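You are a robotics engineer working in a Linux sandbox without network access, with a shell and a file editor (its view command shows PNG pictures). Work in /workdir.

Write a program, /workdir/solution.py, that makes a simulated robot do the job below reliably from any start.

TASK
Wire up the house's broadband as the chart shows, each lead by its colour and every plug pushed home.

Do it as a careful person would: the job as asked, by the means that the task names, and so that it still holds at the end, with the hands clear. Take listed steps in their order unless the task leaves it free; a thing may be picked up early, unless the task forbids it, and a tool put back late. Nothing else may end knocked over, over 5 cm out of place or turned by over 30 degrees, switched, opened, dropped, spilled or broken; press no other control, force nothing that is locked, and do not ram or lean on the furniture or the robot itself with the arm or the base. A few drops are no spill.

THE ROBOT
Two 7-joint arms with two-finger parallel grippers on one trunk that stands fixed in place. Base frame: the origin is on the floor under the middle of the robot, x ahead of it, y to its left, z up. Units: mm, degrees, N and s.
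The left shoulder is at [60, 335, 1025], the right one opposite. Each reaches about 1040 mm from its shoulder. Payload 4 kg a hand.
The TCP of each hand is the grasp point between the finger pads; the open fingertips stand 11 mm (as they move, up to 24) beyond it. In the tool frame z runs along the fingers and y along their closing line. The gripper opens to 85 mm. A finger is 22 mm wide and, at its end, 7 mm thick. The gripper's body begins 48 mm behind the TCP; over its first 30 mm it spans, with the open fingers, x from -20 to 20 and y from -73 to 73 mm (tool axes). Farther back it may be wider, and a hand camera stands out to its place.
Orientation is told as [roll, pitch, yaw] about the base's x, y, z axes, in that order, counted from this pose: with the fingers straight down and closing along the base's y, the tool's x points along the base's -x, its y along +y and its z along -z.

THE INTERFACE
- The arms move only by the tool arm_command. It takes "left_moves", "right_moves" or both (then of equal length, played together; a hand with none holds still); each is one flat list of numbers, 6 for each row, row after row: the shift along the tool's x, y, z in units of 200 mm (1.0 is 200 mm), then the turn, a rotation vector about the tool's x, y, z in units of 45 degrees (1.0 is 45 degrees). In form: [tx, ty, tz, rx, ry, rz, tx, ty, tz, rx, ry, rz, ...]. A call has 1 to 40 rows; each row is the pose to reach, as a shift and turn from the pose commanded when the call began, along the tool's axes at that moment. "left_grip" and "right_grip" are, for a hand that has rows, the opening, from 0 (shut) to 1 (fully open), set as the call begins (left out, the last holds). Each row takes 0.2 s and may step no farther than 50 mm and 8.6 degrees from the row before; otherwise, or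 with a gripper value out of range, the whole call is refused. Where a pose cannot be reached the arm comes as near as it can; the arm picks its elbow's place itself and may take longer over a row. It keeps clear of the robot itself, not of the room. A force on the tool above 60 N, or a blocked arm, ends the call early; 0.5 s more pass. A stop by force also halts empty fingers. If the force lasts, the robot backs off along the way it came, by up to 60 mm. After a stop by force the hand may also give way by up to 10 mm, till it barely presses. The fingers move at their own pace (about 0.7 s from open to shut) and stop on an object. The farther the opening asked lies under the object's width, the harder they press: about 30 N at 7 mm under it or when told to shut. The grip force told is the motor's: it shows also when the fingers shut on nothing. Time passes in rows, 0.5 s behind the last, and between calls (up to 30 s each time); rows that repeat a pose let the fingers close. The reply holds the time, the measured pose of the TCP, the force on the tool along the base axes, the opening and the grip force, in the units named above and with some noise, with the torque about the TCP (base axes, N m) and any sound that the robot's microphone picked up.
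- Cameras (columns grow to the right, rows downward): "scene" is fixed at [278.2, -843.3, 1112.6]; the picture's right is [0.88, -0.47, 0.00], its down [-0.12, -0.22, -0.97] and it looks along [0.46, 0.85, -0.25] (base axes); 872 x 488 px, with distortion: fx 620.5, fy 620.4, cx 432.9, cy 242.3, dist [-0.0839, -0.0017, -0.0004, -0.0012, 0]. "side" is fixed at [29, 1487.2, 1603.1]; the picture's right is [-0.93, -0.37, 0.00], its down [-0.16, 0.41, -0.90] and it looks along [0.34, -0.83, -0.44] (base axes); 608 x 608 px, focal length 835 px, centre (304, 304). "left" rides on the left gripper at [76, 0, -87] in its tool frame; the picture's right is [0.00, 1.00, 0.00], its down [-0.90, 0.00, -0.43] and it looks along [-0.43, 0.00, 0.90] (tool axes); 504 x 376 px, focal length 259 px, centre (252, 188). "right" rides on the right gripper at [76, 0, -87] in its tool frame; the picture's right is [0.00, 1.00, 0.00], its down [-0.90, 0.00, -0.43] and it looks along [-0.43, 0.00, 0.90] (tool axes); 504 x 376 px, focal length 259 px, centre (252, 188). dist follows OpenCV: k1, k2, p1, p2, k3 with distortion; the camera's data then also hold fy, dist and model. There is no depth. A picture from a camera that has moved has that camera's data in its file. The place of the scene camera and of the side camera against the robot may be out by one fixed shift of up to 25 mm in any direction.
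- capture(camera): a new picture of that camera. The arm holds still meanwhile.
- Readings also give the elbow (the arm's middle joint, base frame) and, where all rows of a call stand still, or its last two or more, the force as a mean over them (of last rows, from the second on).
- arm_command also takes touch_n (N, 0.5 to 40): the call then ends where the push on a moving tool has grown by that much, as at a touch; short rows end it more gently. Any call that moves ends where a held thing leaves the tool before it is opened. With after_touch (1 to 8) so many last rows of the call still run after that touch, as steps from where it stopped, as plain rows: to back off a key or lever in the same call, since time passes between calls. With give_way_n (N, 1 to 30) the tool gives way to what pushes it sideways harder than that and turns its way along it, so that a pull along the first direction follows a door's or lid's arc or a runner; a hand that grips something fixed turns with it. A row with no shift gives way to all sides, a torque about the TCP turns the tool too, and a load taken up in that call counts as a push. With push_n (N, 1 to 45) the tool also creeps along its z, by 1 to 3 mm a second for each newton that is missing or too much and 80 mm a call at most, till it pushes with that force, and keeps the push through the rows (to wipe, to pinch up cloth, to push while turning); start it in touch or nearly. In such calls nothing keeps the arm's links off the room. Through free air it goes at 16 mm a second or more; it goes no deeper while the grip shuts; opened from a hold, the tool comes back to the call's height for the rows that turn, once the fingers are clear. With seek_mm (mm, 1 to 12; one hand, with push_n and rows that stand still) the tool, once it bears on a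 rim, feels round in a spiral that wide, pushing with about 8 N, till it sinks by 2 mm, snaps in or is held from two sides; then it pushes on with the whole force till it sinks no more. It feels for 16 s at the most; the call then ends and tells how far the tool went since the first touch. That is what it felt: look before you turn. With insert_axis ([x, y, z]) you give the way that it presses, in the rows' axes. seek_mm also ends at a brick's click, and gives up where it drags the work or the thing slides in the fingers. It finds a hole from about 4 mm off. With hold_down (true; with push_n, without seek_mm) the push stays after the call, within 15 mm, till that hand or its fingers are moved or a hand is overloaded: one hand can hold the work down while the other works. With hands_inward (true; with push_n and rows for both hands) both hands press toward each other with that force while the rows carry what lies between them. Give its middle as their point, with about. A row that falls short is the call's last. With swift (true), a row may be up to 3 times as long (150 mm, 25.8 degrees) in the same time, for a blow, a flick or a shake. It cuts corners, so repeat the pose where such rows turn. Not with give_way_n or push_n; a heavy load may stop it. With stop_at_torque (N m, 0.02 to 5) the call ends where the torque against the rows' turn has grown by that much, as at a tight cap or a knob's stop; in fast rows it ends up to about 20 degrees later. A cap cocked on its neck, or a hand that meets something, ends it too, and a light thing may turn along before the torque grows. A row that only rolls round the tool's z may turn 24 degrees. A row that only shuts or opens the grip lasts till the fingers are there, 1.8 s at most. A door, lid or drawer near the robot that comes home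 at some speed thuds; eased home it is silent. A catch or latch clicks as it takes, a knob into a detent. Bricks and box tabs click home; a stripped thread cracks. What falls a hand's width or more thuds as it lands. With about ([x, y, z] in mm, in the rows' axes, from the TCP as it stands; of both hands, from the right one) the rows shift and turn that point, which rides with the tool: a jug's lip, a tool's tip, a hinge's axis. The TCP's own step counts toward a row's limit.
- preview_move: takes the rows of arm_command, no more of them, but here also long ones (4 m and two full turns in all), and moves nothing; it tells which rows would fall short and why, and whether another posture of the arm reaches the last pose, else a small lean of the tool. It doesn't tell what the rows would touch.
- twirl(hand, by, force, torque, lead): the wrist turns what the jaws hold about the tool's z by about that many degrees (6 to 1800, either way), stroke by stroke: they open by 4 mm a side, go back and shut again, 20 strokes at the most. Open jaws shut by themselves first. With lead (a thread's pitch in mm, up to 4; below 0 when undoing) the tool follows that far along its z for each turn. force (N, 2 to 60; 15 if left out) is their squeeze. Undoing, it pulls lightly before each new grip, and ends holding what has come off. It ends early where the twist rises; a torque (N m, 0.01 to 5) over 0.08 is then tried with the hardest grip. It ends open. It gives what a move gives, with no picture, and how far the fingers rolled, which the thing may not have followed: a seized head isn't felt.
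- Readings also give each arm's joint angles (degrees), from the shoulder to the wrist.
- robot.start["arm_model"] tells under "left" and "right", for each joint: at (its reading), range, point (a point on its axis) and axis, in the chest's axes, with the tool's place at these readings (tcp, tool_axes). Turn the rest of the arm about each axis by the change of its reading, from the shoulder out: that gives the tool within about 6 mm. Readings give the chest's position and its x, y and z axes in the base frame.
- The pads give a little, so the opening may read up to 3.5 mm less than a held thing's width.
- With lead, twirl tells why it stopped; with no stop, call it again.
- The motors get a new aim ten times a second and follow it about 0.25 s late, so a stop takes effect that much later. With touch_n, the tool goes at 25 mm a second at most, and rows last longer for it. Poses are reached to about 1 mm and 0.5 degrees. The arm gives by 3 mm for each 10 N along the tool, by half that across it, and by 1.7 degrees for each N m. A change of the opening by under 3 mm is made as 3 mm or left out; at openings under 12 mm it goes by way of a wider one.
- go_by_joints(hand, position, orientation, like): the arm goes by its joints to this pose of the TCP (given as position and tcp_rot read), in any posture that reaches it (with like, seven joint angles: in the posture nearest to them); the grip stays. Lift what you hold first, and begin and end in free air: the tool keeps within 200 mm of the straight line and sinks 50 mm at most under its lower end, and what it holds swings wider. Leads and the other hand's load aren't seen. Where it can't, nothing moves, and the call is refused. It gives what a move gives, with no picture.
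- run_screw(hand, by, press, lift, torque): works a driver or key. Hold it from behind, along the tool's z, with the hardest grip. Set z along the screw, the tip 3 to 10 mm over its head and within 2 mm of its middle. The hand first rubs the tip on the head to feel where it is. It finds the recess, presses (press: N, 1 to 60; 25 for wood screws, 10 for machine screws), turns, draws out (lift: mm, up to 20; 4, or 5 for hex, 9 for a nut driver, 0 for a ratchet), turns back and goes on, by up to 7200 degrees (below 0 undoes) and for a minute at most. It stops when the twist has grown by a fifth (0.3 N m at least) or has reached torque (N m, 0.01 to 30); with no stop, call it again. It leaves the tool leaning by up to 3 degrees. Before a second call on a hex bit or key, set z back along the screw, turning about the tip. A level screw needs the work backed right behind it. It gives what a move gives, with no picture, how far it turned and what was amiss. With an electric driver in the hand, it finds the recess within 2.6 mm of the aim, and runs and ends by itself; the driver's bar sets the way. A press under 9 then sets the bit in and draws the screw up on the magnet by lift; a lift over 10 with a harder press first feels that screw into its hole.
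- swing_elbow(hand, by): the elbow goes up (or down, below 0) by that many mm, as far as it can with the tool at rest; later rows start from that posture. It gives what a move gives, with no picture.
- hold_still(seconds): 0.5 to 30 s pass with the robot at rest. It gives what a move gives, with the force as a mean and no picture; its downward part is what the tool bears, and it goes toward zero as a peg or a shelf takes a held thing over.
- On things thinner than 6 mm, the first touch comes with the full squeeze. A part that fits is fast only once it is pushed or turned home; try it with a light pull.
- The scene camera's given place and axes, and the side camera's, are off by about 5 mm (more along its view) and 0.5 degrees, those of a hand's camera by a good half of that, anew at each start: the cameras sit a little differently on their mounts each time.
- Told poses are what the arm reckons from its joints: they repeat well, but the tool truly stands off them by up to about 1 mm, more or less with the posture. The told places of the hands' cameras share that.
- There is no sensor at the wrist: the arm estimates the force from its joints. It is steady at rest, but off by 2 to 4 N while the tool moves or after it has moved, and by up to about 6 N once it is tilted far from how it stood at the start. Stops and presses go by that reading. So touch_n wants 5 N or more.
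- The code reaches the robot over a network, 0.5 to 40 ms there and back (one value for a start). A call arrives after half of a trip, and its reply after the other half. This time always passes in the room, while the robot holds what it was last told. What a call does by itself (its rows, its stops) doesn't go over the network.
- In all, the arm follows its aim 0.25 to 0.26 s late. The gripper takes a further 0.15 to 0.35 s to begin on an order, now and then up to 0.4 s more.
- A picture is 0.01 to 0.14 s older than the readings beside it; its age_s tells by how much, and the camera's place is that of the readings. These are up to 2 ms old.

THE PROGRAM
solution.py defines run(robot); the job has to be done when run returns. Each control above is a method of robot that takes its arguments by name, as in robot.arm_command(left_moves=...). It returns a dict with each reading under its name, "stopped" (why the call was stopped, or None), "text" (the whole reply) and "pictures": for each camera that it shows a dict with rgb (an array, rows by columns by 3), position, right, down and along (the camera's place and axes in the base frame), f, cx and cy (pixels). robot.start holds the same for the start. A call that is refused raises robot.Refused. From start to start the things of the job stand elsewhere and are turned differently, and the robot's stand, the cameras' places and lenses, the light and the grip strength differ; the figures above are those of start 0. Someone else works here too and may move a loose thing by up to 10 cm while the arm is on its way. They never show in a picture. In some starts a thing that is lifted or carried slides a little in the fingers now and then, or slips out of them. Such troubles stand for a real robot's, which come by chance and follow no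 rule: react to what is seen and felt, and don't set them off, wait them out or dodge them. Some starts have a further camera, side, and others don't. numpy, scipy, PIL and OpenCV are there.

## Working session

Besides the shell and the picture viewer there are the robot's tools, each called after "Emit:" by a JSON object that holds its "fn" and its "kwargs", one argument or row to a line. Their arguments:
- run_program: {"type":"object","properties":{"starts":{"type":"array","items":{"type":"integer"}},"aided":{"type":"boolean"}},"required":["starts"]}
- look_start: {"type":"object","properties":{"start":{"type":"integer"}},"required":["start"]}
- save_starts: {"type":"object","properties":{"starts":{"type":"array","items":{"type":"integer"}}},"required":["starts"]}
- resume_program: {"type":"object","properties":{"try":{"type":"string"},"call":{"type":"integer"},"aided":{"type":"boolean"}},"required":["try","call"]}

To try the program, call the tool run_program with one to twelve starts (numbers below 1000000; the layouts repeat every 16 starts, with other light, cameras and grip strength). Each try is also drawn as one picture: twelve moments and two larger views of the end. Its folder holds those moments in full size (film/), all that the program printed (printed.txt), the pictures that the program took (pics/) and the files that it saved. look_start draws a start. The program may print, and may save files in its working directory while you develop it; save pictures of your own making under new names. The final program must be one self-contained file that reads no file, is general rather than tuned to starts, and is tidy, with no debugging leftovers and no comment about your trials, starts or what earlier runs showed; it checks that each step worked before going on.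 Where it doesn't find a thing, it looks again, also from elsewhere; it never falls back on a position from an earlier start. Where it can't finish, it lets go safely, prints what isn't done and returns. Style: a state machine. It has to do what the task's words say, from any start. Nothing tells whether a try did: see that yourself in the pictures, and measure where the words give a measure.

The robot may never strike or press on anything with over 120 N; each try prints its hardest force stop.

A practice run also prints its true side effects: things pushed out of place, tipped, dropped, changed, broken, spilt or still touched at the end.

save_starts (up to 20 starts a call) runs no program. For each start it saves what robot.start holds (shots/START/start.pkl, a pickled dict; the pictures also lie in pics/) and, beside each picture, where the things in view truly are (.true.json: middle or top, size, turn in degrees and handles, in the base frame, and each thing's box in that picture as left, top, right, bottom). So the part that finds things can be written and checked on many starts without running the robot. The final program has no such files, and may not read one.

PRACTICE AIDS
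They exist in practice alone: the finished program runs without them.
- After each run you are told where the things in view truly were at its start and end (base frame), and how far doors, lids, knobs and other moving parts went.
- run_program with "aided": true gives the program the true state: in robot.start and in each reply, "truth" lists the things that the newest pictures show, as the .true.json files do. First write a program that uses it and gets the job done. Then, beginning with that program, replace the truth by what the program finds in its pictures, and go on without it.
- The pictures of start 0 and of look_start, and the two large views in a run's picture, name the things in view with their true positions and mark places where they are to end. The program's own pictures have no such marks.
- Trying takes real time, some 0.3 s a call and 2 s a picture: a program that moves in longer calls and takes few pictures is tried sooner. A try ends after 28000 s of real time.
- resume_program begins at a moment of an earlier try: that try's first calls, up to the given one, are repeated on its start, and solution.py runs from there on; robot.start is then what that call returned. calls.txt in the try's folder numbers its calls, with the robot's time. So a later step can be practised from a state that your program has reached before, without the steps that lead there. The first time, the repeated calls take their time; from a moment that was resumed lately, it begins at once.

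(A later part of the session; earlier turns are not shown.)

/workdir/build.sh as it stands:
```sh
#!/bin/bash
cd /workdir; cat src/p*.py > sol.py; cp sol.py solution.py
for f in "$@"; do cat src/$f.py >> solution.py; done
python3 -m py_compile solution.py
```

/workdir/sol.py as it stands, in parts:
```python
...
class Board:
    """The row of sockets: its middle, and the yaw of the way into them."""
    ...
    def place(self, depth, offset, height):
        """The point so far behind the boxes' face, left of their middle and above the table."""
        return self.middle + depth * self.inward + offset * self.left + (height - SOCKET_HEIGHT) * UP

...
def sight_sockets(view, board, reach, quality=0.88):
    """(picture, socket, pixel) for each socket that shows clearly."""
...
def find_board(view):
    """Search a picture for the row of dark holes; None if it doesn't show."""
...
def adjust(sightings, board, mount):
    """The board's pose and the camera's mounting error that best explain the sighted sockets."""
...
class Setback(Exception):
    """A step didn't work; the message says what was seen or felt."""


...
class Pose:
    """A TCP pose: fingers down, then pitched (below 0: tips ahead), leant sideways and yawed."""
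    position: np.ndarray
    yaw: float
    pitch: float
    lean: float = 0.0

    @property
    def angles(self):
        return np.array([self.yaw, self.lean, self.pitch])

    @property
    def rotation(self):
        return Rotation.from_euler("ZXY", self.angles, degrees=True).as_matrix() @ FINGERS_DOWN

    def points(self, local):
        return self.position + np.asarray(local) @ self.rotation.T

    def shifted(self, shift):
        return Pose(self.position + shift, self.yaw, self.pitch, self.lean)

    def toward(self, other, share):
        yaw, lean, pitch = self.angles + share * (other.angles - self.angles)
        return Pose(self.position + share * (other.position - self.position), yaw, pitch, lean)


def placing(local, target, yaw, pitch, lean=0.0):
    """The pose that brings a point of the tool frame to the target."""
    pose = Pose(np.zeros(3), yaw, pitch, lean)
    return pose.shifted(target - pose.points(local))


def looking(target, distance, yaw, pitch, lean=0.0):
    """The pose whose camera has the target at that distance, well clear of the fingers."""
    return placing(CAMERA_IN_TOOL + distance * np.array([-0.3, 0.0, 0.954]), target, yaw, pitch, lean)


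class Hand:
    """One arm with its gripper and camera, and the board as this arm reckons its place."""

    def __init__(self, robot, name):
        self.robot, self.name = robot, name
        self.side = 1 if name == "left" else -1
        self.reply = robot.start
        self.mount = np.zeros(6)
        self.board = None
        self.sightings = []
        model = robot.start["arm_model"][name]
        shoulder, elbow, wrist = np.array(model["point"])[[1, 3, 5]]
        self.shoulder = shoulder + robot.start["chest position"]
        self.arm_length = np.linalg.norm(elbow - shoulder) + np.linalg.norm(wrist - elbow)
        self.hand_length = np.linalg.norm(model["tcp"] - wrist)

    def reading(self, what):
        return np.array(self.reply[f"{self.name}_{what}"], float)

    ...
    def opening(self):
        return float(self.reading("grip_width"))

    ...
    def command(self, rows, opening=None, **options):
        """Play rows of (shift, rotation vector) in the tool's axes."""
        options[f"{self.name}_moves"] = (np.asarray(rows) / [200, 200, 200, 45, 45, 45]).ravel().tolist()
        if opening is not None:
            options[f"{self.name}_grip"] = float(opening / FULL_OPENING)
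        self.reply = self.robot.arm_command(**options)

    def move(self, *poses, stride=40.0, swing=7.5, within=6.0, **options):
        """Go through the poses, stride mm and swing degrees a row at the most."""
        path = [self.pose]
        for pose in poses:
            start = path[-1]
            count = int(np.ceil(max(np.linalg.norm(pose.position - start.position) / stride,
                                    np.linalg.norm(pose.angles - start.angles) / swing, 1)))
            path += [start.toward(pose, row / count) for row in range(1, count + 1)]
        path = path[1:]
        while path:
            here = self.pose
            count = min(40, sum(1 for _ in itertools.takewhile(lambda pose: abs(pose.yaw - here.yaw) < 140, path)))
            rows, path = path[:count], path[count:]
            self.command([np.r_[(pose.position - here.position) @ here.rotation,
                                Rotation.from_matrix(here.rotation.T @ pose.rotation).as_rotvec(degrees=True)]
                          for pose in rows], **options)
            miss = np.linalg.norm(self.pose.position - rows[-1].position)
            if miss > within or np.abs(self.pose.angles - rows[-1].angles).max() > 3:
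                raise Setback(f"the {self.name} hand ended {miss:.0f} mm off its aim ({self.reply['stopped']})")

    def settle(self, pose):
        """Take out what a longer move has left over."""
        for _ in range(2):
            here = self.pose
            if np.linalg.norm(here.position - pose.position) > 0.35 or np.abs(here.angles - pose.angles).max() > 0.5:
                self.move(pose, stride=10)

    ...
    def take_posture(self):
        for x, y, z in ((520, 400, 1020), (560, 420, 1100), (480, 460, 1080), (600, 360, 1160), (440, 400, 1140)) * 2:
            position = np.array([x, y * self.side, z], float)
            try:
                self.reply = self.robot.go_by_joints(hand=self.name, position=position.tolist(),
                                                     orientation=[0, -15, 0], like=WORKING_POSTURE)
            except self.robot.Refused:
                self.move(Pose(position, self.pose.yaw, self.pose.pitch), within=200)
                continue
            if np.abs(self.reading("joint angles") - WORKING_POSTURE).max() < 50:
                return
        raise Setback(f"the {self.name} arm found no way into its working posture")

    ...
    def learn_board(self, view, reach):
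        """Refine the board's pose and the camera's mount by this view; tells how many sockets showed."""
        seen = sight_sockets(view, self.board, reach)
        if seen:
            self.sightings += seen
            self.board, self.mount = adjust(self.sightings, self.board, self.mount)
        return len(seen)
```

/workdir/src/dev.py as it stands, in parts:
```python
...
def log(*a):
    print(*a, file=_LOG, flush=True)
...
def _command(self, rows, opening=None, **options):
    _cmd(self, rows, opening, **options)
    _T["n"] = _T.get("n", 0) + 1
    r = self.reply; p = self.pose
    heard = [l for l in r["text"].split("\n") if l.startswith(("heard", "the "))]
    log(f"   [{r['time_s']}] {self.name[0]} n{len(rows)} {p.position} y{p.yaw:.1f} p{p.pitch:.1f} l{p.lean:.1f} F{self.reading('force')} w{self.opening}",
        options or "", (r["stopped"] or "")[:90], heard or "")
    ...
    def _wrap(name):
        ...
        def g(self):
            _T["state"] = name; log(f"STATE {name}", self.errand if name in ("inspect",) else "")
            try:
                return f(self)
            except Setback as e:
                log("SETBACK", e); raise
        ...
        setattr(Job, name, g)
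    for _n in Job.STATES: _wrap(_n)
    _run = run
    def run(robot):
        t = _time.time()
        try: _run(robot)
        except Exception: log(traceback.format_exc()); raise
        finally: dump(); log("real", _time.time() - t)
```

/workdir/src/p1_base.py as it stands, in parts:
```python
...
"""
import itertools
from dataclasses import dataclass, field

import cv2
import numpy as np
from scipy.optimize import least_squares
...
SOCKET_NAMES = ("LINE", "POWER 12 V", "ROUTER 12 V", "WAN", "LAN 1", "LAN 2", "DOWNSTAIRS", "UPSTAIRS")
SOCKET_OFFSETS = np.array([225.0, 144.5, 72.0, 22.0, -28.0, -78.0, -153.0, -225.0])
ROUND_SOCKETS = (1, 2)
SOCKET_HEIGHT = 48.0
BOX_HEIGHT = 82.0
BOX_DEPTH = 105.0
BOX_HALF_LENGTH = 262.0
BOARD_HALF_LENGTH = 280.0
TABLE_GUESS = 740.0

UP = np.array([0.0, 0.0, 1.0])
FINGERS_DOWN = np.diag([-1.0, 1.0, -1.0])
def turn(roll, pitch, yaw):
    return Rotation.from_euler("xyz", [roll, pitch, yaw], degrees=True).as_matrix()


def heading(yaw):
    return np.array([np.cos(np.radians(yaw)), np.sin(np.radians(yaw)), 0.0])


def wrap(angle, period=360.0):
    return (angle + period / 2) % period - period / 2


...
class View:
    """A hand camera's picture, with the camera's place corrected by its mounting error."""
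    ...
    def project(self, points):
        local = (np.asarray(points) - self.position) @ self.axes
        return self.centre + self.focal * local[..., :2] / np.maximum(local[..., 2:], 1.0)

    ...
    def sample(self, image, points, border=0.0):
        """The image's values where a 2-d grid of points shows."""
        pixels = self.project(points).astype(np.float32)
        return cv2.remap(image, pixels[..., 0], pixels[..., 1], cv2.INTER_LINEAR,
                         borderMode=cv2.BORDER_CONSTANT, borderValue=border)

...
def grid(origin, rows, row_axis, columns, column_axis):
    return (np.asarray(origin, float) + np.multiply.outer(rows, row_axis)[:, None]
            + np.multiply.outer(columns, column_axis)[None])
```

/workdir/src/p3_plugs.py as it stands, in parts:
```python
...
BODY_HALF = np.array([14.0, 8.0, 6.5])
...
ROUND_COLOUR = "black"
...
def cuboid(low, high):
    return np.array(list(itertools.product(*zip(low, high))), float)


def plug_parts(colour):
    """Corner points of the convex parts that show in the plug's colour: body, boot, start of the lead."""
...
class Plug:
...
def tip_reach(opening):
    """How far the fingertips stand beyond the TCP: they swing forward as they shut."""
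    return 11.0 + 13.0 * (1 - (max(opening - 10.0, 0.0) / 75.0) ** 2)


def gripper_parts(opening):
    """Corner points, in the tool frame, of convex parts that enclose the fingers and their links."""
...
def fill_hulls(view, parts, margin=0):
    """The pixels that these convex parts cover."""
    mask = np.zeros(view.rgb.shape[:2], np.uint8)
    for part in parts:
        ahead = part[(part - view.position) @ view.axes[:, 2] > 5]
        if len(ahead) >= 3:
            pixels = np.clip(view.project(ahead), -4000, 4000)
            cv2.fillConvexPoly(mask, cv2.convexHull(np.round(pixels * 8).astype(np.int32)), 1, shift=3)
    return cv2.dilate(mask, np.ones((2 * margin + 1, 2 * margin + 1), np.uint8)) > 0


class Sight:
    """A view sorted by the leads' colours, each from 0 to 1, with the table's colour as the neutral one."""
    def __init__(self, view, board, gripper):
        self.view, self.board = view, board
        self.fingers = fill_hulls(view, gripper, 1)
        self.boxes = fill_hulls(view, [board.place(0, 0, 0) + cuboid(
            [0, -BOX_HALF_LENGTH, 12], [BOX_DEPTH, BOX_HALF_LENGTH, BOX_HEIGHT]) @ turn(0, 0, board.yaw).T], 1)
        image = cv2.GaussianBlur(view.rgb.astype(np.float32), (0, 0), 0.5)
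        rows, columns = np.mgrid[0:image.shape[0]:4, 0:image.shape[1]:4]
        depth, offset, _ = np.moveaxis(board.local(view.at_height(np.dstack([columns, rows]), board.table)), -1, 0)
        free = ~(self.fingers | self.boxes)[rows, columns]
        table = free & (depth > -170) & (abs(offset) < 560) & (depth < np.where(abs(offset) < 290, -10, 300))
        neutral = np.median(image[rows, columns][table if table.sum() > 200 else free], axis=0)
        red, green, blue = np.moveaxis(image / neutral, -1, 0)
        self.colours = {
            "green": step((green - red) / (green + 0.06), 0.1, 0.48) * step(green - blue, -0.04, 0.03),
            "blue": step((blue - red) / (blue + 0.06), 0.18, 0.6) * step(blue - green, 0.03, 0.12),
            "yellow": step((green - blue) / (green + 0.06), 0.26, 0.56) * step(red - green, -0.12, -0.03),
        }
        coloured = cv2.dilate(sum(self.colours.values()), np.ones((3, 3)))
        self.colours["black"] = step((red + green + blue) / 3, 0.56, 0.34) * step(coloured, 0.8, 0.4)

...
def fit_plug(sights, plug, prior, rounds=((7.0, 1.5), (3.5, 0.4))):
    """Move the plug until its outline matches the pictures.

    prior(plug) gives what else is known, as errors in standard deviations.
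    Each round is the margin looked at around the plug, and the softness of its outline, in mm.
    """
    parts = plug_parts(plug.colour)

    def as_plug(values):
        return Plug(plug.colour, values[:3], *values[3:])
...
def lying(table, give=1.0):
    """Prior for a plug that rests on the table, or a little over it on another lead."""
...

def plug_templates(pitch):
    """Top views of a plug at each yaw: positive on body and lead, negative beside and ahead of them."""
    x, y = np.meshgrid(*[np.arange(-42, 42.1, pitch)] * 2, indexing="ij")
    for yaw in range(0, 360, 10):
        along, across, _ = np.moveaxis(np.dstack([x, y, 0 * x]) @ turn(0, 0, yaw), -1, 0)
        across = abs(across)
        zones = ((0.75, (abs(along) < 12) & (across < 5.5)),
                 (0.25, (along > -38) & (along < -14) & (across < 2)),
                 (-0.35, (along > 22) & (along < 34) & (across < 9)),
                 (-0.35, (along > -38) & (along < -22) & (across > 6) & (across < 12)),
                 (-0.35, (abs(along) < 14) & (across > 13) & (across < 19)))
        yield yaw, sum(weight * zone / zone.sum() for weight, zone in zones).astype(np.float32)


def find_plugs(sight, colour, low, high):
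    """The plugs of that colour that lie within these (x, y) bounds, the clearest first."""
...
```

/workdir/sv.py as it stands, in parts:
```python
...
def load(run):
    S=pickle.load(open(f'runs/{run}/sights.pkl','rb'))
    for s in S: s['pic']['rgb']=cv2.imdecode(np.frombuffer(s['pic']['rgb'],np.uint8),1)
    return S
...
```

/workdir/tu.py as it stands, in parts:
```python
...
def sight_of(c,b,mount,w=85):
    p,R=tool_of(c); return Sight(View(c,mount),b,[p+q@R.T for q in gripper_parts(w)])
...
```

View /workdir/view/a.png

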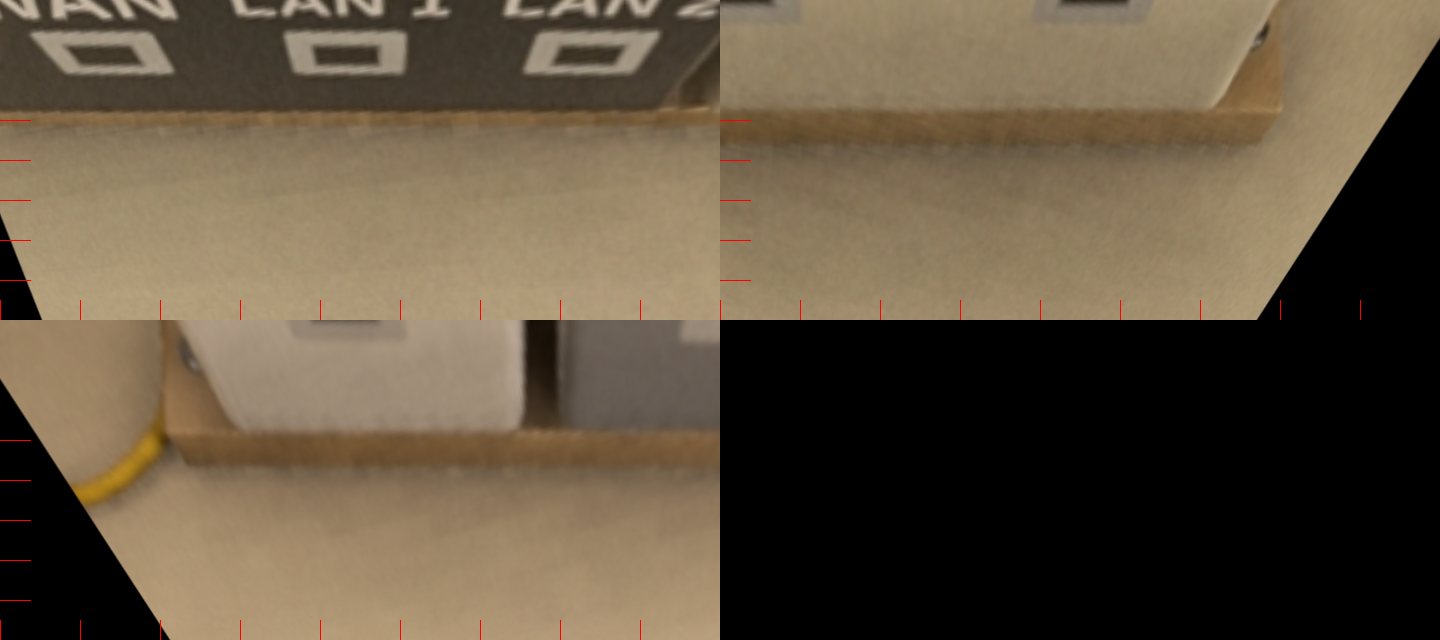

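```bash
cd /workdir
python3 - <<'EOF'
import re
p='src/p1_base.py'; s=open(p).read()
s=s.replace("import itertools\nfrom dataclasses import dataclass, field\n","import itertools\nfrom collections import Counter\nfrom dataclasses import dataclass, replace\nfrom enum import Enum, auto\n")
s=s.replace("BOARD_HALF_LENGTH = 280.0\n","BOARD_HALF_LENGTH = 280.0\nBOARD_HEIGHT = 12.0\n")
s=s.replace("ROUND_SOCKETS = (1, 2)\n","ROUND_SOCKETS = (1, 2)\nSQUARE_SOCKETS = (0, 3, 4, 5, 6, 7)\n")
open(p,'w').write(s)

p='src/p3_plugs.py'; s=open(p).read()
s=s.replace("""            [0, -BOX_HALF_LENGTH, 12], [BOX_DEPTH,""","""            [0, -BOX_HALF_LENGTH, 0], [BOX_DEPTH,""")
s+='''

def lies_under(sight, plugs):
    """Whether another lead lies across the lead that ends in these plugs."""
    colour = plugs[0].colour
    own = (sight.colours[colour] > 0.4) & ~sight.boxes
    others = (sum(mask for name, mask in sight.colours.items() if name != colour) > 0.4) & ~sight.boxes & ~sight.fingers
    bridged = own | (cv2.dilate(others.astype(np.uint8), np.ones((5, 5), np.uint8)) > 0)
    ends = np.round([sight.view.project(plug.points([-10, 0, 0])) for plug in plugs]).astype(int)
    columns, rows = np.clip(ends, 0, np.array(own.shape[::-1]) - 1).T
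    pieces = [len(set(cv2.connectedComponents(mask.astype(np.uint8))[1][rows, columns])) for mask in (own, bridged)]
    return pieces[0] > pieces[1]


def read_chart(sight):
    """Each colour's two sockets as the chart draws them, or None if it can't be made out.

    The chart shows the sockets in their true order, so the coloured lines that hang from them
    name the square sockets from left to right. The one lead with round plugs joins the round ones.
    """
    plane = grid(sight.board.place(260, 0, 0), np.arange(110, 330, 2.0), UP, np.arange(400, -400, -1.0), sight.board.left)
    names = [name for name in sight.colours if name != ROUND_COLOUR]
    drawn = [sight.view.sample(sight.colours[name] * ~sight.fingers, plane) for name in names]
    votes = Counter()
    for row in np.stack([cv2.GaussianBlur(mask, (0, 0), 1.0) > 0.3 for mask in drawn], axis=1):
        starts = np.argwhere(row[:, 1:] & ~row[:, :-1])
        order = tuple(starts[np.argsort(starts[:, 1]), 0])
        if sorted(order) == sorted(2 * list(range(len(names)))):
            votes[order] += 1
    if not votes or max(votes.values()) < max(5, 0.8 * sum(votes.values())):
        return None
    order = max(votes, key=votes.get)
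    wiring = {name: [socket for socket, line in zip(SQUARE_SOCKETS, order) if names[line] == name] for name in names}
    return {**wiring, ROUND_COLOUR: list(ROUND_SOCKETS)}
'''
open(p,'w').write(s)
EOF
cat > src/p4_hand.py <<'EOF'


FULL_OPENING = 85.0
CAMERA_IN_TOOL = np.array([76.0, 0.0, -87.0])
# Elbow out and wrist flipped: the hand can then yaw both ways without meeting a joint's end.
WORKING_POSTURE = [-68, 46, -97, 110, -116, -63, -47]
YAW_LIMIT = 105.0


class Setback(Exception):
    """A step didn't work; the message says what was seen or felt."""


@dataclass
class Pose:
    """A TCP pose: fingers down, then pitched (below 0: tips ahead), leant sideways and yawed."""
    position: np.ndarray
    yaw: float
    pitch: float
    lean: float = 0.0

    @property
    def angles(self):
        return np.array([self.yaw, self.lean, self.pitch])

    @property
    def rotation(self):
        return Rotation.from_euler("ZXY", self.angles, degrees=True).as_matrix() @ FINGERS_DOWN

    def points(self, local):
        return self.position + np.asarray(local) @ self.rotation.T

    def local(self, points):
        return (np.asarray(points) - self.position) @ self.rotation

    def shifted(self, shift):
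        return replace(self, position=self.position + shift)

    def toward(self, other, share):
        yaw, lean, pitch = self.angles + share * (other.angles - self.angles)
        return Pose(self.position + share * (other.position - self.position), yaw, pitch, lean)


def placing(local, target, yaw, pitch, lean=0.0):
    """The pose that brings a point of the tool frame to the target."""
    pose = Pose(np.zeros(3), yaw, pitch, lean)
    return pose.shifted(target - pose.points(local))


def looking(target, distance, yaw, pitch, lean=0.0):
    """The pose whose camera has the target at that distance, well clear of the fingers."""
    return placing(CAMERA_IN_TOOL + distance * np.array([-0.3, 0.0, 0.954]), target, yaw, pitch, lean)


def hand_points(opening):
    """Points all over the gripper and its camera, in the tool frame."""
    parts = gripper_parts(opening) + [CAMERA_IN_TOOL + cuboid([-25, -22, -40], [28, 22, 8])]
    return np.vstack([(part[:, None] * share + part[None] * (1 - share)).reshape(-1, 3)
                      for part in parts for share in (0.25, 0.5)])


class Hand:
    """One arm with its gripper and camera, and the board as this arm reckons its place."""

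    def __init__(self, robot, name):
        self.robot, self.name = robot, name
        self.side = 1 if name == "left" else -1
        self.reply = robot.start
        self.mount = np.zeros(6)
        self.board = None
        self.sightings = []
        self.strain = np.zeros(3)
        model = robot.start["arm_model"][name]
        shoulder, elbow, wrist = np.array(model["point"])[[1, 3, 5]]
        self.shoulder = shoulder + robot.start["chest position"]
        self.arm_length = np.linalg.norm(elbow - shoulder) + np.linalg.norm(wrist - elbow)
        self.hand_length = np.linalg.norm(model["tcp"] - wrist)

    def reading(self, what):
        return np.array(self.reply[f"{self.name}_{what}"], float)

    @property
    def opening(self):
        return float(self.reading("grip_width"))

    @property
    def pose(self):
        yaw, lean, pitch = Rotation.from_matrix(turn(*self.reading("tcp_rot"))).as_euler("ZXY", degrees=True)
        return Pose(self.reading("position"), yaw, pitch, lean)

    @property
    def home(self):
        """Where the hand waits, out of the other's way and overlooking its side of the table."""
        return Pose(np.array([520.0, 400.0 * self.side, 1020.0]), 0.0, -15.0)

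    @property
    def heard_snap(self):
        return any(line.startswith("heard") and ("snap" in line or "click" in line)
                   for line in self.reply["text"].splitlines())

    def reaches(self, pose):
        wrist = pose.points([0, 0, -self.hand_length])
        return abs(pose.yaw) <= YAW_LIMIT and np.linalg.norm(wrist - self.shoulder) < self.arm_length - 14

    def fits(self, pose, opening, margin=3.0):
        """Whether the hand reaches the pose and stays off the boxes and their board there."""
        if not self.reaches(pose):
            return False
        depth, offset, height = self.board.local(pose.points(hand_points(opening))).T
        in_row = (depth > -margin + 1.5) & (depth < BOX_DEPTH + 10 + margin)
        in_boxes = (abs(offset) < BOX_HALF_LENGTH + margin) & (height < BOX_HEIGHT + margin)
        in_board = (abs(offset) < BOARD_HALF_LENGTH + margin) & (height < BOARD_HEIGHT + margin)
        return not np.any(in_row & (in_boxes | in_board))

    def command(self, rows, opening=None, **options):
        """Play rows of (shift, rotation vector) in the tool's axes."""
        options[f"{self.name}_moves"] = (np.asarray(rows) / [200, 200, 200, 45, 45, 45]).ravel().tolist()
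        if opening is not None:
            options[f"{self.name}_grip"] = float(opening / FULL_OPENING)
        self.reply = self.robot.arm_command(**options)

    def move(self, *poses, stride=40.0, swing=7.5, within=6.0, **options):
        """Go through the poses, stride mm and swing degrees a row at the most."""
        self.ease()
        path = [self.pose]
        for pose in poses:
            start = path[-1]
            count = int(np.ceil(max(np.linalg.norm(pose.position - start.position) / stride,
                                    np.linalg.norm(pose.angles - start.angles) / swing, 1)))
            path += [start.toward(pose, row / count) for row in range(1, count + 1)]
        path = path[1:]
        while path:
            here = self.pose
            count = min(40, sum(1 for _ in itertools.takewhile(lambda pose: abs(pose.yaw - here.yaw) < 140, path)))
            rows, path = path[:count], path[count:]
            self.command([np.r_[here.local(pose.position),
                                Rotation.from_matrix(here.rotation.T @ pose.rotation).as_rotvec(degrees=True)]
                          for pose in rows], **options)
            miss = np.linalg.norm(self.pose.position - rows[-1].position)
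            if miss > within or np.abs(self.pose.angles - rows[-1].angles).max() > max(3.0, within / 2):
                raise Setback(f"the {self.name} hand ended {miss:.0f} mm off its aim ({self.reply['stopped']})")

    def settle(self, pose, within=0.35):
        """Take out what a longer move has left over."""
        for _ in range(3):
            here = self.pose
            if np.linalg.norm(here.position - pose.position) > within or np.abs(here.angles - pose.angles).max() > 0.6:
                self.move(pose, stride=10)

    def press(self, shift, rows=1, **options):
        """Shift the commanded pose against a load, keeping count of how far the hand lags behind it."""
        before = self.pose
        local = np.asarray(shift) @ before.rotation
        self.command([np.r_[local * row / rows, 0, 0, 0] for row in range(1, rows + 1)], **options)
        lag = self.strain + shift - (self.pose.position - before.position)
        self.strain = np.zeros(3) if self.reply["stopped"] else lag

    def ease(self):
        """Take the load off by bringing the commanded pose back to where the hand is."""
        if np.linalg.norm(self.strain) > 1.5:
            self.press(-self.strain, rows=2)
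        self.strain = np.zeros(3)

    def grip(self, opening):
        self.command(np.zeros((2, 6)), opening)

    def take_posture(self):
        for x, y, z in ((520, 400, 1020), (560, 420, 1100), (480, 460, 1080), (600, 360, 1160), (440, 400, 1140)) * 2:
            position = np.array([x, y * self.side, z], float)
            try:
                self.reply = self.robot.go_by_joints(hand=self.name, position=position.tolist(),
                                                     orientation=[0, -15, 0], like=WORKING_POSTURE)
            except self.robot.Refused:
                self.move(replace(self.pose, position=position), within=200)
                continue
            if np.abs(self.reading("joint angles") - WORKING_POSTURE).max() < 50:
                return
        raise Setback(f"the {self.name} arm found no way into its working posture")

    def view(self):
        return View(self.robot.capture(camera=self.name)["pictures"][self.name], self.mount)

    def sight(self):
        pose = self.pose
        return Sight(self.view(), self.board, [pose.points(part) for part in gripper_parts(self.opening)])

    def learn_board(self, view, reach):
        """Refine the board's pose and the camera's mount by this view; tells how many sockets showed."""
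        seen = sight_sockets(view, self.board, reach)
        if seen:
            self.sightings += seen
            self.board, self.mount = adjust(self.sightings, self.board, self.mount)
        return len(seen)
EOF
cat > src/p5_grasp.py <<'EOF'


APPROACH_OPENING = 36.0
HOVER_HEIGHT = 45.0
SAFE_HEIGHT = 135.0
CARRY_HEIGHT = 80.0
CABLE_HEIGHT = 5.0
INSERTION_PITCHES = (-33.0, -9.0)


@dataclass
class Grasp:
    """A way to take a plug. A backward grasp has the hand facing the plug's lead."""
    plug: Plug
    pose: Pose
    opening: float
    backward: bool

    @property
    def hover(self):
        return self.pose.shifted(HOVER_HEIGHT * UP)


@dataclass
class Held:
    """A plug in the fingers: its centre in the tool frame, and the hand's pitch at which it is level."""
    colour: str
    centre: np.ndarray
    pitch: float
    backward: bool
    on_side: bool

    def pose(self, target, yaw, lean=0.0):
        return placing(self.centre, target, yaw, self.pitch, lean)

    def plug(self, pose):
        return Plug(self.colour, pose.points(self.centre), pose.yaw, pose.pitch - self.pitch)


def plan_grasp(hand, plug, clearance=1.0):
    """The best grasp that the hand has room for, with its fingertips that far over the table; or None."""
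    lowest = max(hand.board.table + clearance, plug.centre[2] - BODY_HALF[2] + 1.0)
    pitches = (-16, -22, -28, -32, -11, -39, -4, 4, 12) if clearance < 2 else (-5, -11, -16, -22, -28, -34, -39, 4, 12)
    for backward, opening, pitch in itertools.product((False, True), (APPROACH_OPENING, 25.0), pitches):
        yaw = wrap(plug.yaw + 180 * backward)
        tip = np.r_[plug.centre[:2], lowest + 11 * abs(np.sin(np.radians(pitch)))]
        grasp = Grasp(plug, placing([0, 0, tip_reach(0)], tip, yaw, pitch), opening, backward)
        if all(hand.fits(grasp.pose.shifted(lift * UP), opening) for lift in (0, HOVER_HEIGHT, SAFE_HEIGHT)):
            return grasp
    return None


def crowded(sight, plug):
    """Whether a cable lies where the fingers would shut on the plug."""
    along, across = np.arange(-13.0, 13.1), np.r_[-24:-12.9, 13:24.1]
    zone = grid(np.r_[plug.centre[:2], sight.board.table + 2.3], along, heading(plug.yaw), across, heading(plug.yaw + 90))
    plug_itself = fill_hulls(sight.view, [plug.points(part) for part in plug_parts(plug.colour)], 4)
    cables = np.max(list(sight.colours.values()), axis=0) * ~(sight.fingers | sight.boxes | plug_itself)
    return (sight.view.sample(cables.astype(np.float32), zone) > 0.7).sum() > 12


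def measure_held(sight, expected):
    """The held plug as the hand's camera shows it. The fingers fix its yaw and roll."""
    ray = (expected.centre - sight.view.position) / np.linalg.norm(expected.centre - sight.view.position)

    def prior(plug):
        return [(plug.centre - expected.centre) @ ray / 0.02, (plug.yaw - expected.yaw) / 0.05,
                plug.roll / 0.05, (plug.pitch - expected.pitch) / 2]
    return fit_plug([sight], expected, prior)


def free_spot(hand, sights, colour, wish, mate):
    """A bare place before the boxes to lay a plug down, as near the wished offset as may be."""
    board, pitch = hand.board, 4.0
    depths, offsets = np.arange(-200, 40, pitch), np.arange(-600, 600, pitch)
    places = grid(board.place(0, 0, 3), depths, board.inward, offsets, board.left)
    taken = np.zeros(places.shape[:2], bool)
    for sight in sights:
        for name, mask in sight.colours.items():
            shown = sight.view.sample(cv2.dilate(mask * ~(sight.fingers | sight.boxes), np.ones((2, 2))), places) > 0.6
            if name == colour:
                shown &= mate is not None and np.linalg.norm((places - mate)[..., :2], axis=-1) < 110
            taken |= shown & (depths > -165)[:, None]
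    room = cv2.distanceTransform((~taken).astype(np.uint8), cv2.DIST_L2, 5) * pitch
    costs = []
    for depth, offset in itertools.product((-50, -75, -100), np.arange(-500, 501, 10)):
        rows = np.searchsorted(depths, depth + np.array([-30, -15, 0, 15, 30]))
        clearance = room[rows, np.searchsorted(offsets, offset)].min()
        costs.append((abs(offset - wish) + 0.3 * abs(depth + 50) + 12 * max(38 - clearance, 0), depth, offset))
    for _, depth, offset in sorted(costs):
        spot = board.place(depth, offset, BODY_HALF[2])
        if plan_grasp(hand, Plug(colour, spot, board.yaw)):
            return spot
    raise Setback("there is no place to lay the plug down")
EOF
cat > src/p6_job.py <<'EOF'


SETBACKS_PER_LEAD = 12
MOST_STEPS = 900
MOST_PUSH = 50.0
# Where to try next, as (left, up), while a plug's nose meets the socket's rim.
PROBES = ((0, 0), (0, 1.5), (0, -1.5), (1.5, 0), (-1.5, 0), (0, 3), (0, -3))


class State(Enum):
    """Each state is the Job method of the same name, which returns the next state."""
    READY = auto()
    CALIBRATE = auto()
    READ_CHART = auto()
    SURVEY = auto()
    PLAN = auto()
    INSPECT = auto()
    GRASP = auto()
    CARRY = auto()
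    INSERT = auto()
    SET_DOWN = auto()
    RELEASE = auto()
    RECOVER = auto()
    VERIFY = auto()
    FINISH = auto()
    DONE = auto()


class Job:
    def __init__(self, robot):
        self.robot = robot
        self.hands = [Hand(robot, "right"), Hand(robot, "left")]
        self.hand = self.hands[0]
        self.wiring = None          # colour -> its two sockets
        self.seated = set()         # sockets whose plug is home
        self.setbacks = Counter()   # by colour
        self.lead = None            # the colour being worked on
        self.sights, self.plugs = [], []
        self.plug = self.mate = self.socket = self.grasp_plan = self.held = None
        self.must_stage = False
        self.roll_way = 1

    def run(self):
        state = State.READY
        for _ in range(MOST_STEPS):
            try:
                state = getattr(self, state.name.lower())()
            except (Setback, self.robot.Refused) as setback:
                print(f"{state.name.lower()} ({self.lead}): {setback}")
                state = self.after_setback(state)
            if state is State.DONE:
                return
        self.finish()

    def after_setback(self, state):
        self.setbacks[self.lead] += 1
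        if state is State.FINISH:
            return State.DONE
        if self.wiring is None:
            return state if self.setbacks[None] < 4 else State.FINISH
        if state in (State.SET_DOWN, State.RECOVER):
            self.held = None
        return State.RECOVER if sum(self.setbacks.values()) < 4 * SETBACKS_PER_LEAD + 4 else State.FINISH

    def open_sockets(self, colour):
        return [socket for socket in self.wiring[colour] if socket not in self.seated]

    def hand_for(self, colour):
        return self.hands[int(SOCKET_OFFSETS[self.wiring[colour]].mean() > 0)]

    def rise(self, hand):
        """The pose straight above the hand from which it clears the boxes."""
        table = hand.board.table if hand.board else TABLE_GUESS
        return hand.pose.shifted(max(table + SAFE_HEIGHT - hand.pose.position[2], 0.0) * UP)

    def use(self, hand):
        """Work with this hand, the other waiting at its home."""
        for other in self.hands:
            if other is not hand and np.linalg.norm(other.pose.position - other.home.position) > 30:
                other.move(self.rise(other), other.home, within=30)
        self.hand = hand
        return hand

    def ready(self):
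        for hand in self.hands:
            hand.take_posture()
        return State.CALIBRATE

    def calibrate(self):
        """Each hand finds the board, then sees its sockets from all sides to learn how its camera sits."""
        for hand in self.hands:
            side = self.use(hand).side
            for x, y, z, pitch in ((560, 60, 950, -25), (520, 0, 980, -25), (580, 130, 940, -35), (480, 60, 1000, -15)):
                hand.move(Pose(np.array([x, y * side, z], float), 0, pitch), opening=FULL_OPENING, within=30)
                view = hand.view()
                hand.board, hand.sightings = find_board(view), []
                if hand.board and hand.learn_board(view, 5) >= 3:
                    break
            else:
                raise Setback(f"the {hand.name} camera doesn't find the sockets")
            for offset, distance, yaw, pitch, lean in ((40, 170, 0, -45, 0), (30, 190, 35, -20, 0), (120, 190, -35, -20, 0),
                                                       (150, 200, 0, -12, 20), (140, 190, 0, -25, -20)):
                poses = (looking(hand.board.place(0, (offset + out) * side, SOCKET_HEIGHT), distance, yaw * side, pitch, lean * side)
                         for out in (0, 40, 80, 120))
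                for pose in itertools.islice(filter(hand.reaches, poses), 1):
                    hand.move(pose, within=30)
                    hand.learn_board(hand.view(), 7)
            if len(hand.sightings) < 15:
                raise Setback(f"the {hand.name} camera saw too few sockets")
        return State.READ_CHART

    def read_chart(self):
        for hand, (depth, offset, height, pitch) in itertools.product(
                self.hands[::-1], ((-90, 20, 215, -58), (-130, 90, 240, -55), (-60, -30, 200, -62))):
            pose = Pose(hand.board.place(depth, offset * hand.side, height), hand.board.yaw, pitch)
            self.use(hand).move(pose, within=30)
            self.wiring = read_chart(hand.sight())
            if self.wiring:
                for colour, sockets in self.wiring.items():
                    print(f"{colour}: " + " to ".join(SOCKET_NAMES[socket] for socket in sockets))
                return State.SURVEY
        raise Setback("the chart can't be made out")

    def viewpoints(self, hand):
        """Poses that overlook the hand's half of the table: two usual ones, then further ones."""
        board, side = hand.board, hand.side
        middle = Pose(board.place(-170, 140 * side, 260), board.yaw, -8)
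        further = [looking(board.place(depth, offset * side, 0), 300, yaw * side, pitch) for depth, offset, yaw, pitch in (
            (160, 400, 0, -28), (0, 520, 25, -20), (-90, 330, -50, -10), (-70, 120, -40, -12), (-90, 250, 50, -10), (-120, 0, 0, -5))]
        return [middle, hand.home] + [pose for pose in further if hand.reaches(pose)]

    def survey(self):
        """Find the loose plugs of the lead in hand, or else of all leads that the next hand serves."""
        waiting = [colour for colour in self.wiring
                   if self.open_sockets(colour) and self.setbacks[colour] < SETBACKS_PER_LEAD]
        if not waiting:
            return State.VERIFY
        waiting.sort(key=lambda colour: (colour != self.lead, self.hand_for(colour) is not self.hand))
        own = self.hand_for(waiting[0])
        leads = waiting[:1] if self.lead in waiting else [colour for colour in waiting if self.hand_for(colour) is own]
        found = {colour: [] for colour in leads}
        for hand in sorted(self.hands, key=lambda hand: hand is not own):
            self.sights = []
            for pose in self.viewpoints(self.use(hand)):
                hand.move(self.rise(hand), pose, opening=FULL_OPENING, within=30)
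                self.sights.append(hand.sight())
                low, high = hand.board.middle[:2] + [[-215, -660], [340, 660]]
                for colour in leads:
                    seen = sorted(found[colour] + find_plugs(self.sights[-1], colour, low, high), key=lambda plug: -plug.quality)
                    found[colour] = [plug for rank, plug in enumerate(seen)
                                     if all(np.linalg.norm(plug.centre - other.centre) > 20 for other in seen[:rank])]
                clear = [sum(plug.quality > 0.66 for plug in found[colour]) >= len(self.open_sockets(colour)) for colour in leads]
                if len(self.sights) >= 2 and all(clear):
                    break
            if any(found.values()):
                self.plugs = [plug for colour in leads for plug in found[colour][:len(self.open_sockets(colour))]]
                return State.PLAN
        self.lead = leads[0]
        self.setbacks[self.lead] += 3
        raise Setback("no loose plug shows")

    def plan(self):
        """Choose a lead, the topmost or else the nearest, and then a plug and its socket."""
        board = self.hand.board

        def of(colour):
            return [plug for plug in self.plugs if plug.colour == colour]

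        self.lead = min({plug.colour for plug in self.plugs}, key=lambda colour: (
            lies_under(self.sights[1], of(colour)), np.mean([board.local(plug.centre)[0] for plug in of(colour)])))
        side = self.hand_for(self.lead).side
        plugs = sorted(of(self.lead), key=lambda plug: side * board.local(plug.centre)[1])
        self.socket = min(self.open_sockets(self.lead), key=lambda socket: side * SOCKET_OFFSETS[socket])
        # The inner plug goes first, to the far socket, so that the lead doesn't cross itself.
        # An outer plug beside the boxes is brought forward before that, or it would be dragged against them.
        self.must_stage = len(plugs) == 2 and board.local(plugs[1].centre)[0] > 65
        if self.must_stage:
            plugs.reverse()
        for plug, hand in itertools.product(plugs, sorted(self.hands, key=lambda hand: hand.side != side)):
            if plan_grasp(hand, plug):
                others = [other.centre for other in plugs if other is not plug]
                others += [board.socket(socket) for socket in self.wiring[self.lead] if socket in self.seated]
                self.plug, self.mate = plug, others[0] if others else None
                self.must_stage |= plug is not plugs[0] or hand.side != side
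                self.use(hand)
                return State.INSPECT
        raise Setback("neither hand has room to take a plug")

    def inspect(self):
        """Look at the plug from aside and from just above it, and settle on a grasp."""
        hand, table = self.hand, self.hand.board.table
        first = plan_grasp(hand, self.plug)
        aside = [looking(self.plug.centre, 200, first.pose.yaw + swing, first.pose.pitch + dip)
                 for dip in (0, -8) for swing in (25 * hand.side, -25 * hand.side, 0)]
        start = next((pose for pose in aside if hand.fits(pose, first.opening, 12)), first.hover.shifted(70 * UP))
        plug, sights = self.plug, []
        for pose in (start, None):
            pose = pose or (plan_grasp(hand, plug) or first).hover
            hand.move(pose.shifted(max(table + SAFE_HEIGHT - pose.position[2], 0) * UP * (not sights)), pose, opening=first.opening)
            sights.append(hand.sight())
            if len(sights) == 1:
                near = find_plugs(sights[0], self.lead, plug.centre[:2] - 25, plug.centre[:2] + 25)
                plug = min(near, key=lambda other: np.linalg.norm(other.centre - plug.centre), default=plug)
            plug = fit_plug(sights, plug, lying(table, len(sights) ** 2))
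            if plug.quality < 0.6:
                raise Setback("the plug is no longer where it was seen")
        if plug.lowest() < table + 1.5 and abs(plug.pitch) < 3.5:
            plug = fit_plug(sights[1:], plug, lying_flat(table), rounds=((3.5, 0.4),))
        hemmed_in = any(crowded(sight, plug) for sight in sights)
        self.must_stage |= hemmed_in or plug.lowest() > table + 1.5 or abs(plug.pitch) > 3.5
        self.grasp_plan = plan_grasp(hand, plug, CABLE_HEIGHT + 0.5 if hemmed_in else 1.0)
        if self.grasp_plan is None:
            raise Setback("there is no room to take the plug")
        return State.GRASP

    def grasp(self):
        hand, grasp = self.hand, self.grasp_plan
        hand.move(grasp.pose.shifted(22 * UP), stride=20, opening=grasp.opening)
        hand.move(grasp.pose, stride=5, touch_n=7, within=3)
        hand.settle(grasp.pose, 0.8)
        hand.grip(0)
        width, rounded = hand.opening, self.lead == ROUND_COLOUR
        if not 11.5 < width < (14.5 if rounded else 17.5):
            raise Setback(f"the fingers shut to {width:.1f} mm, which isn't the plug's width")
        centre = hand.pose.local(grasp.plug.centre) * [1, 0, 1]
        pitch = hand.pose.pitch - grasp.plug.pitch * (-1 if grasp.backward else 1)
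        self.held = Held(self.lead, centre, pitch, grasp.backward, on_side=not rounded and width < 14.5)
        fit_to_insert = INSERTION_PITCHES[0] <= pitch <= INSERTION_PITCHES[1] and not (grasp.backward or self.held.on_side)
        return State.CARRY if fit_to_insert and not self.must_stage else State.SET_DOWN

    def bring(self, goal):
        """Lift the held plug and take it to the goal, keeping its lead before the boxes."""
        hand, board = self.hand, self.hand.board
        here = hand.pose
        depth, offset, height = board.local(here.points(self.held.centre))
        path = [here.shifted(max(CARRY_HEIGHT - height, 0) * UP)]
        if not hand.fits(path[0].shifted(-40 * board.inward), 16, 10):
            path = [here.shifted(max(BOX_HEIGHT + 25 - height, 0) * UP)]
        if depth > -50:
            wide = np.sign(offset) * max(abs(offset), 345) if depth > 0 else offset
            corner = np.r_[board.place(-50, wide, 0)[:2], path[0].points(self.held.centre)[2]]
            path.append(placing(self.held.centre, corner, goal.yaw, goal.pitch))
        hand.move(*path, goal, stride=22, swing=6)
        self.check_grip()

    def check_grip(self):
        if self.hand.opening < 10:
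            self.held = None
            raise Setback("the plug has left the fingers")

    def carry(self):
        """Bring the plug before its socket and see that it still sits in the fingers as it was taken."""
        hand, board, held = self.hand, self.hand.board, self.held
        show = placing(held.centre, board.place(-90, SOCKET_OFFSETS[self.socket], CARRY_HEIGHT), board.yaw, -2)
        self.bring(show)
        expected = held.plug(hand.pose)
        seen = measure_held(hand.sight(), expected)
        shift = hand.pose.local(seen.centre) - held.centre
        log("HELD", self.lead, shift, round(seen.pitch - expected.pitch, 1), round(seen.quality, 2))
        if seen.quality < 0.6 or np.hypot(shift[0], shift[2]) > 2.5 or abs(seen.pitch - expected.pitch) > 8:
            raise Setback("the plug has slid in the fingers")
        return State.INSERT

    def insert(self):
        hand, board, held = self.hand, self.hand.board, self.held
        nose = Plug(self.lead, None, 0).length_to_tip - BODY_HALF[0]
        seat = held.pose(board.socket(self.socket) - BODY_HALF[0] * board.inward, board.yaw)

        def short():
            return (seat.position - hand.pose.position) @ board.inward

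        hand.move(seat.shifted(-(nose + 14) * board.inward + 25 * UP), seat.shifted(-(nose + 6) * board.inward), stride=15)
        for left, up in PROBES:
            before = seat.shifted(left * board.left + up * UP - (nose + 4) * board.inward)
            hand.move(before)
            hand.settle(before)
            self.check_grip()
            rest = hand.reading("force")
            hand.press((nose + 5) * board.inward, rows=8, touch_n=8)
            log("INS", self.lead, left, up, "short", round(short(), 1))
            if hand.heard_snap or short() < nose - 3:
                break
        else:
            raise Setback("the plug doesn't enter its socket")
        for _ in range(16):
            if hand.heard_snap:
                self.seated.add(self.socket)
                log("HOME", self.lead, "short", round(short(), 1), hand.strain)
                return State.RELEASE
            if (rest - hand.reading("force")) @ board.inward > MOST_PUSH or short() < -4:
                break
            hand.press(2.5 * board.inward)
        raise Setback("the plug doesn't snap home")

    def set_down(self):
        """Lay the plug flat before the boxes, pointing at them, to be taken afresh."""
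        hand, board, held = self.hand, self.hand.board, self.held
        offset = board.local(hand.pose.points(held.centre))[1]
        if abs(offset) < BOARD_HALF_LENGTH or len(self.open_sockets(self.lead)) == 1 or hand is not self.hand_for(self.lead):
            wish = SOCKET_OFFSETS[self.socket]
        else:
            wish = np.sign(offset) * np.clip(abs(offset), 360, 460)
        spot = free_spot(hand, self.sights, self.lead, wish, self.mate)
        yaw = np.copysign(YAW_LIMIT - 5, hand.pose.yaw or 1) if held.backward else board.yaw
        goal = held.pose(spot, yaw)
        self.bring(goal.shifted(55 * UP))
        if held.on_side:
            goal = held.pose(spot, yaw, 55 * self.roll_way)
            self.roll_way *= -1
        hand.move(goal.shifted(30 * UP), stride=20)
        hand.press(-30 * UP, rows=8, touch_n=6)
        return State.RELEASE

    def release(self):
        hand = self.hand
        hand.ease()
        hand.grip(26)
        self.held = None
        back = hand.pose.rotation[:, 2]
        hand.move(hand.pose.shifted(-25 * back), stride=12, within=10)
        return State.SURVEY

    def recover(self):
        """Get clear after a setback. A plug that is still held is laid down first."""
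        hand = self.hand
        hand.ease()
        if self.held and hand.opening >= 10:
            depth = hand.board.local(hand.pose.points(self.held.centre))[0]
            if -45 < depth < 0:
                hand.move(hand.pose.shifted((-45 - depth) * hand.board.inward), stride=5, within=10)
            return State.SET_DOWN
        self.held = None
        hand.grip(APPROACH_OPENING)
        hand.move(self.rise(hand), stride=20, within=20)
        return State.SURVEY

    def verify(self):
        """Look at every plug that was pushed home; one that isn't in its socket is done again."""
        missing = set()
        for hand in sorted(self.hands, key=lambda hand: hand is not self.hand):
            board = self.use(hand).board
            for colour, sockets in self.wiring.items():
                for socket in self.seated.intersection(sockets if self.hand_for(colour) is hand else ()):
                    target = board.socket(socket) - 35 * board.inward
                    hand.move(self.rise(hand), looking(target, 210, board.yaw, -10), opening=FULL_OPENING, within=30)
                    sight = hand.sight()
                    boot = grid(board.socket(socket), np.arange(-44.0, -27.0), board.inward, np.arange(-1.0, 1.1), board.left)
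                    share = (sight.view.sample(sight.colours[colour], boot) > 0.4).mean()
                    log("VERIFY", colour, socket, round(share, 2))
                    if share < 0.6:
                        print(f"no {colour} plug shows in {SOCKET_NAMES[socket]}")
                        missing.add(socket)
                        self.setbacks[colour] += 2
        self.seated -= missing
        return State.SURVEY if missing else State.FINISH

    def finish(self):
        for colour, sockets in (self.wiring or {}).items():
            for socket in self.open_sockets(colour):
                print(f"not done: the {colour} plug isn't home in {SOCKET_NAMES[socket]}")
        if not self.wiring:
            print("not done: nothing is wired, as the board or the chart couldn't be made out")
        elif len(self.seated) == len(SOCKET_NAMES):
            print("all plugs are home")
        for hand in self.hands:
            if hand.opening < 20:
                hand.ease()
                hand.grip(APPROACH_OPENING)
            hand.move(self.rise(hand), hand.home, within=60)
        return State.DONE


def run(robot):
    Job(robot).run()
EOF
rm -f src/p5_job.py
python3 - <<'EOF'
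p='src/p3_plugs.py'; s=open(p).read()
s=s.replace('''def plug_templates(pitch):''','''def lying_flat(table):
    """Prior for a plug that is known to rest flat on the table."""
    def prior(plug):
        return [(plug.centre[2] - table - BODY_HALF[2]) / 0.01, plug.pitch / 0.03, plug.roll / 0.03]
    return prior


def plug_templates(pitch):''')
open(p,'w').write(s)
p='src/dev.py'; s=open(p).read()
s=s.replace('''log(f"STATE {name}", self.errand if name in ("inspect",) else "")''','''log(f"STATE {name} (call {_T.get('calls', 0)})", (self.lead, self.socket, self.plug.centre, round(self.plug.yaw), "stage" if self.must_stage else "") if name in ("inspect", "grasp") else "")''')
s=s.replace("for _n in Job.STATES: _wrap(_n)","for _n in State:\n        if _n is not State.DONE: _wrap(_n.name.lower())")
s=s.replace('''        t = _time.time()
''','''        t = _time.time()
        for m in ("arm_command", "capture", "go_by_joints"):
            def _c(f=getattr(robot, m)):
                def g(*a, **k):
                    _T["calls"] = _T.get("calls", 0) + 1
                    return f(*a, **k)
                return g
            try: setattr(robot, m, _c())
            except Exception as e: log("no count", e)
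''')
s=s.replace('''F{self.reading('force')} w{self.opening}",''','''F{self.reading('force')} w{self.opening} j{self.reading('joint angles').round().astype(int) if len(rows) > 5 else ''}",''')
open(p,'w').write(s)
EOF
./build.sh dev && python3 - <<'EOF'
from sv import *
for r in (2,6,7,12):
    S=load(f'007_start{r}'); si,_=sight(S[6]); print(r,read_chart(si))
    si,_=sight(S[7]); b=si.board
    t=time.time()
    for c in ('green','blue'):
        P=find_plugs(si,c,*(b.middle[:2]+np.array([[-215,-660],[340,660]]))); print(c,[(p.centre,round(p.quality,2)) for p in P],lies_under(si,P[:2]),[crowded(si,p) for p in P])
    print(time.time()-t)
EOF
nproc
```

```text
2Traceback (most recent call last):
  File "<stdin>", line 3, in <module>
  File "/workdir/sv.py", line 5, in load
    S=pickle.load(open(f'runs/{run}/sights.pkl','rb'))
                  ~~~~^^^^^^^^^^^^^^^^^^^^^^^^^^^^^^^
FileNotFoundError: [Errno 2] No such file or directory: 'runs/007_start2/sights.pkl'
```

```bash
cd /workdir && python3 - <<'EOF'
from sv import *
for r,by in ((2,-100),(6,-50),(7,0),(12,-50)):
    f=sorted(glob.glob(f'runs/007_start{r}/pics/0*_right.png'))
    print(r,read_chart(sight_of(vis.load(f[7]),Board(np.array([680,by,788.]),0),np.zeros(6))))
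B={1:50,3:0,5:0,6:-50,7:0,9:0,10:50,12:-50,13:50,14:0}
for r in B:
  for h,cs in (('right',('green','blue')),('left',('yellow','black'))):
    f=sorted(glob.glob(f'runs/006_start{r}/pics/0*_{h}.png'))
    if len(f)<4: continue
    b=find_board(View(vis.load(f[3])))
    si=sight_of(vis.load(f[1]),b,np.zeros(6)); t=time.time(); o=[]
    for c in cs:
        P=find_plugs(si,c,*(b.middle[:2]+np.array([[-215,-660],[340,660]]))); o.append(f"{c} {[round(float(p.quality),2) for p in P]} under={lies_under(si,P[:2])} crowded={[int(crowded(si,p)) for p in P]}")
    print(r,round(b.middle[1]),' | '.join(o),round(time.time()-t,1))
EOF
nproc
```

```text
2 {'green': [5, 6], 'blue': [4, 7], 'yellow': [0, 3], 'black': [1, 2]}
6 {'green': [5, 6], 'blue': [4, 7], 'yellow': [0, 3], 'black': [1, 2]}
7 {'green': [5, 6], 'blue': [4, 7], 'yellow': [0, 3], 'black': [1, 2]}
12 {'green': [5, 6], 'blue': [4, 7], 'yellow': [0, 3], 'black': [1, 2]}
1 54 green [0.81, 0.79] under=False crowded=[0, 0] | blue [0.8, 0.78] under=True crowded=[0, 0] 1.2
1 47 yellow [0.85, 0.75] under=True crowded=[1, 0] | black [0.78, 0.78] under=True crowded=[0, 0] 1.3
3 4 green [0.89, 0.88] under=False crowded=[0, 0] | blue [0.85, 0.83] under=True crowded=[0, 0] 1.2
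3 2 yellow [0.8, 0.8] under=False crowded=[0, 0] | black [0.82, 0.82] under=False crowded=[0, 0] 1.1
5 4 green [0.9, 0.89] under=False crowded=[0, 0] | blue [0.85, 0.85] under=False crowded=[0, 0] 1.2
5 2 yellow [0.72, 0.69] under=False crowded=[0, 0] | black [0.82, 0.77] under=False crowded=[0, 0] 1.2
6 -51 green [0.87, 0.86] under=False crowded=[0, 0] | blue [0.82, 0.81] under=True crowded=[0, 0] 1.2
6 -49 yellow [0.76, 0.76] under=False crowded=[0, 0] | black [0.82, 0.8] under=False crowded=[0, 0] 1.3
7 2 green [0.86, 0.86] under=False crowded=[0, 0] | blue [0.82, 0.79] under=False crowded=[0, 0] 1.2
9 2 green [0.78, 0.78] under=False crowded=[0, 0] | blue [0.88, 0.88] under=False crowded=[0, 0] 1.2
9 -1 yellow [0.8, 0.79] under=False crowded=[0, 0] | black [0.75, 0.73] under=True crowded=[0, 0] 1.2
10 45 green [0.76, 0.76] under=False crowded=[0, 0] | blue [0.9, 0.9] under=False crowded=[0, 0] 1.3
10 47 yellow [0.89, 0.86] under=False crowded=[0, 0] | black [0.79, 0.79] under=False crowded=[0, 0] 1.2
12 -55 green [0.88, 0.85] under=False crowded=[0, 0] | blue [0.79, 0.76] under=False crowded=[0, 0] 1.2
12 -51 yellow [0.82, 0.8] under=False crowded=[0, 0] | black [0.83, 0.79] under=False crowded=[0, 0] 1.2
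13 51 green [0.82, 0.81] under=False crowded=[0, 0] | blue [0.88, 0.86] under=False crowded=[0, 0] 1.3
13 53 yellow [0.79, 0.77] under=False crowded=[0, 0] | black [0.82, 0.8] under=False crowded=[0, 0] 1.1
14 -3 green [0.84, 0.82] under=False crowded=[0, 0] | blue [0.76, 0.74] under=True crowded=[0, 0] 1.1
14 4 yellow [0.71, 0.69] under=False crowded=[0, 0] | black [0.78, 0.78] under=False crowded=[0, 0] 1.1
2
```

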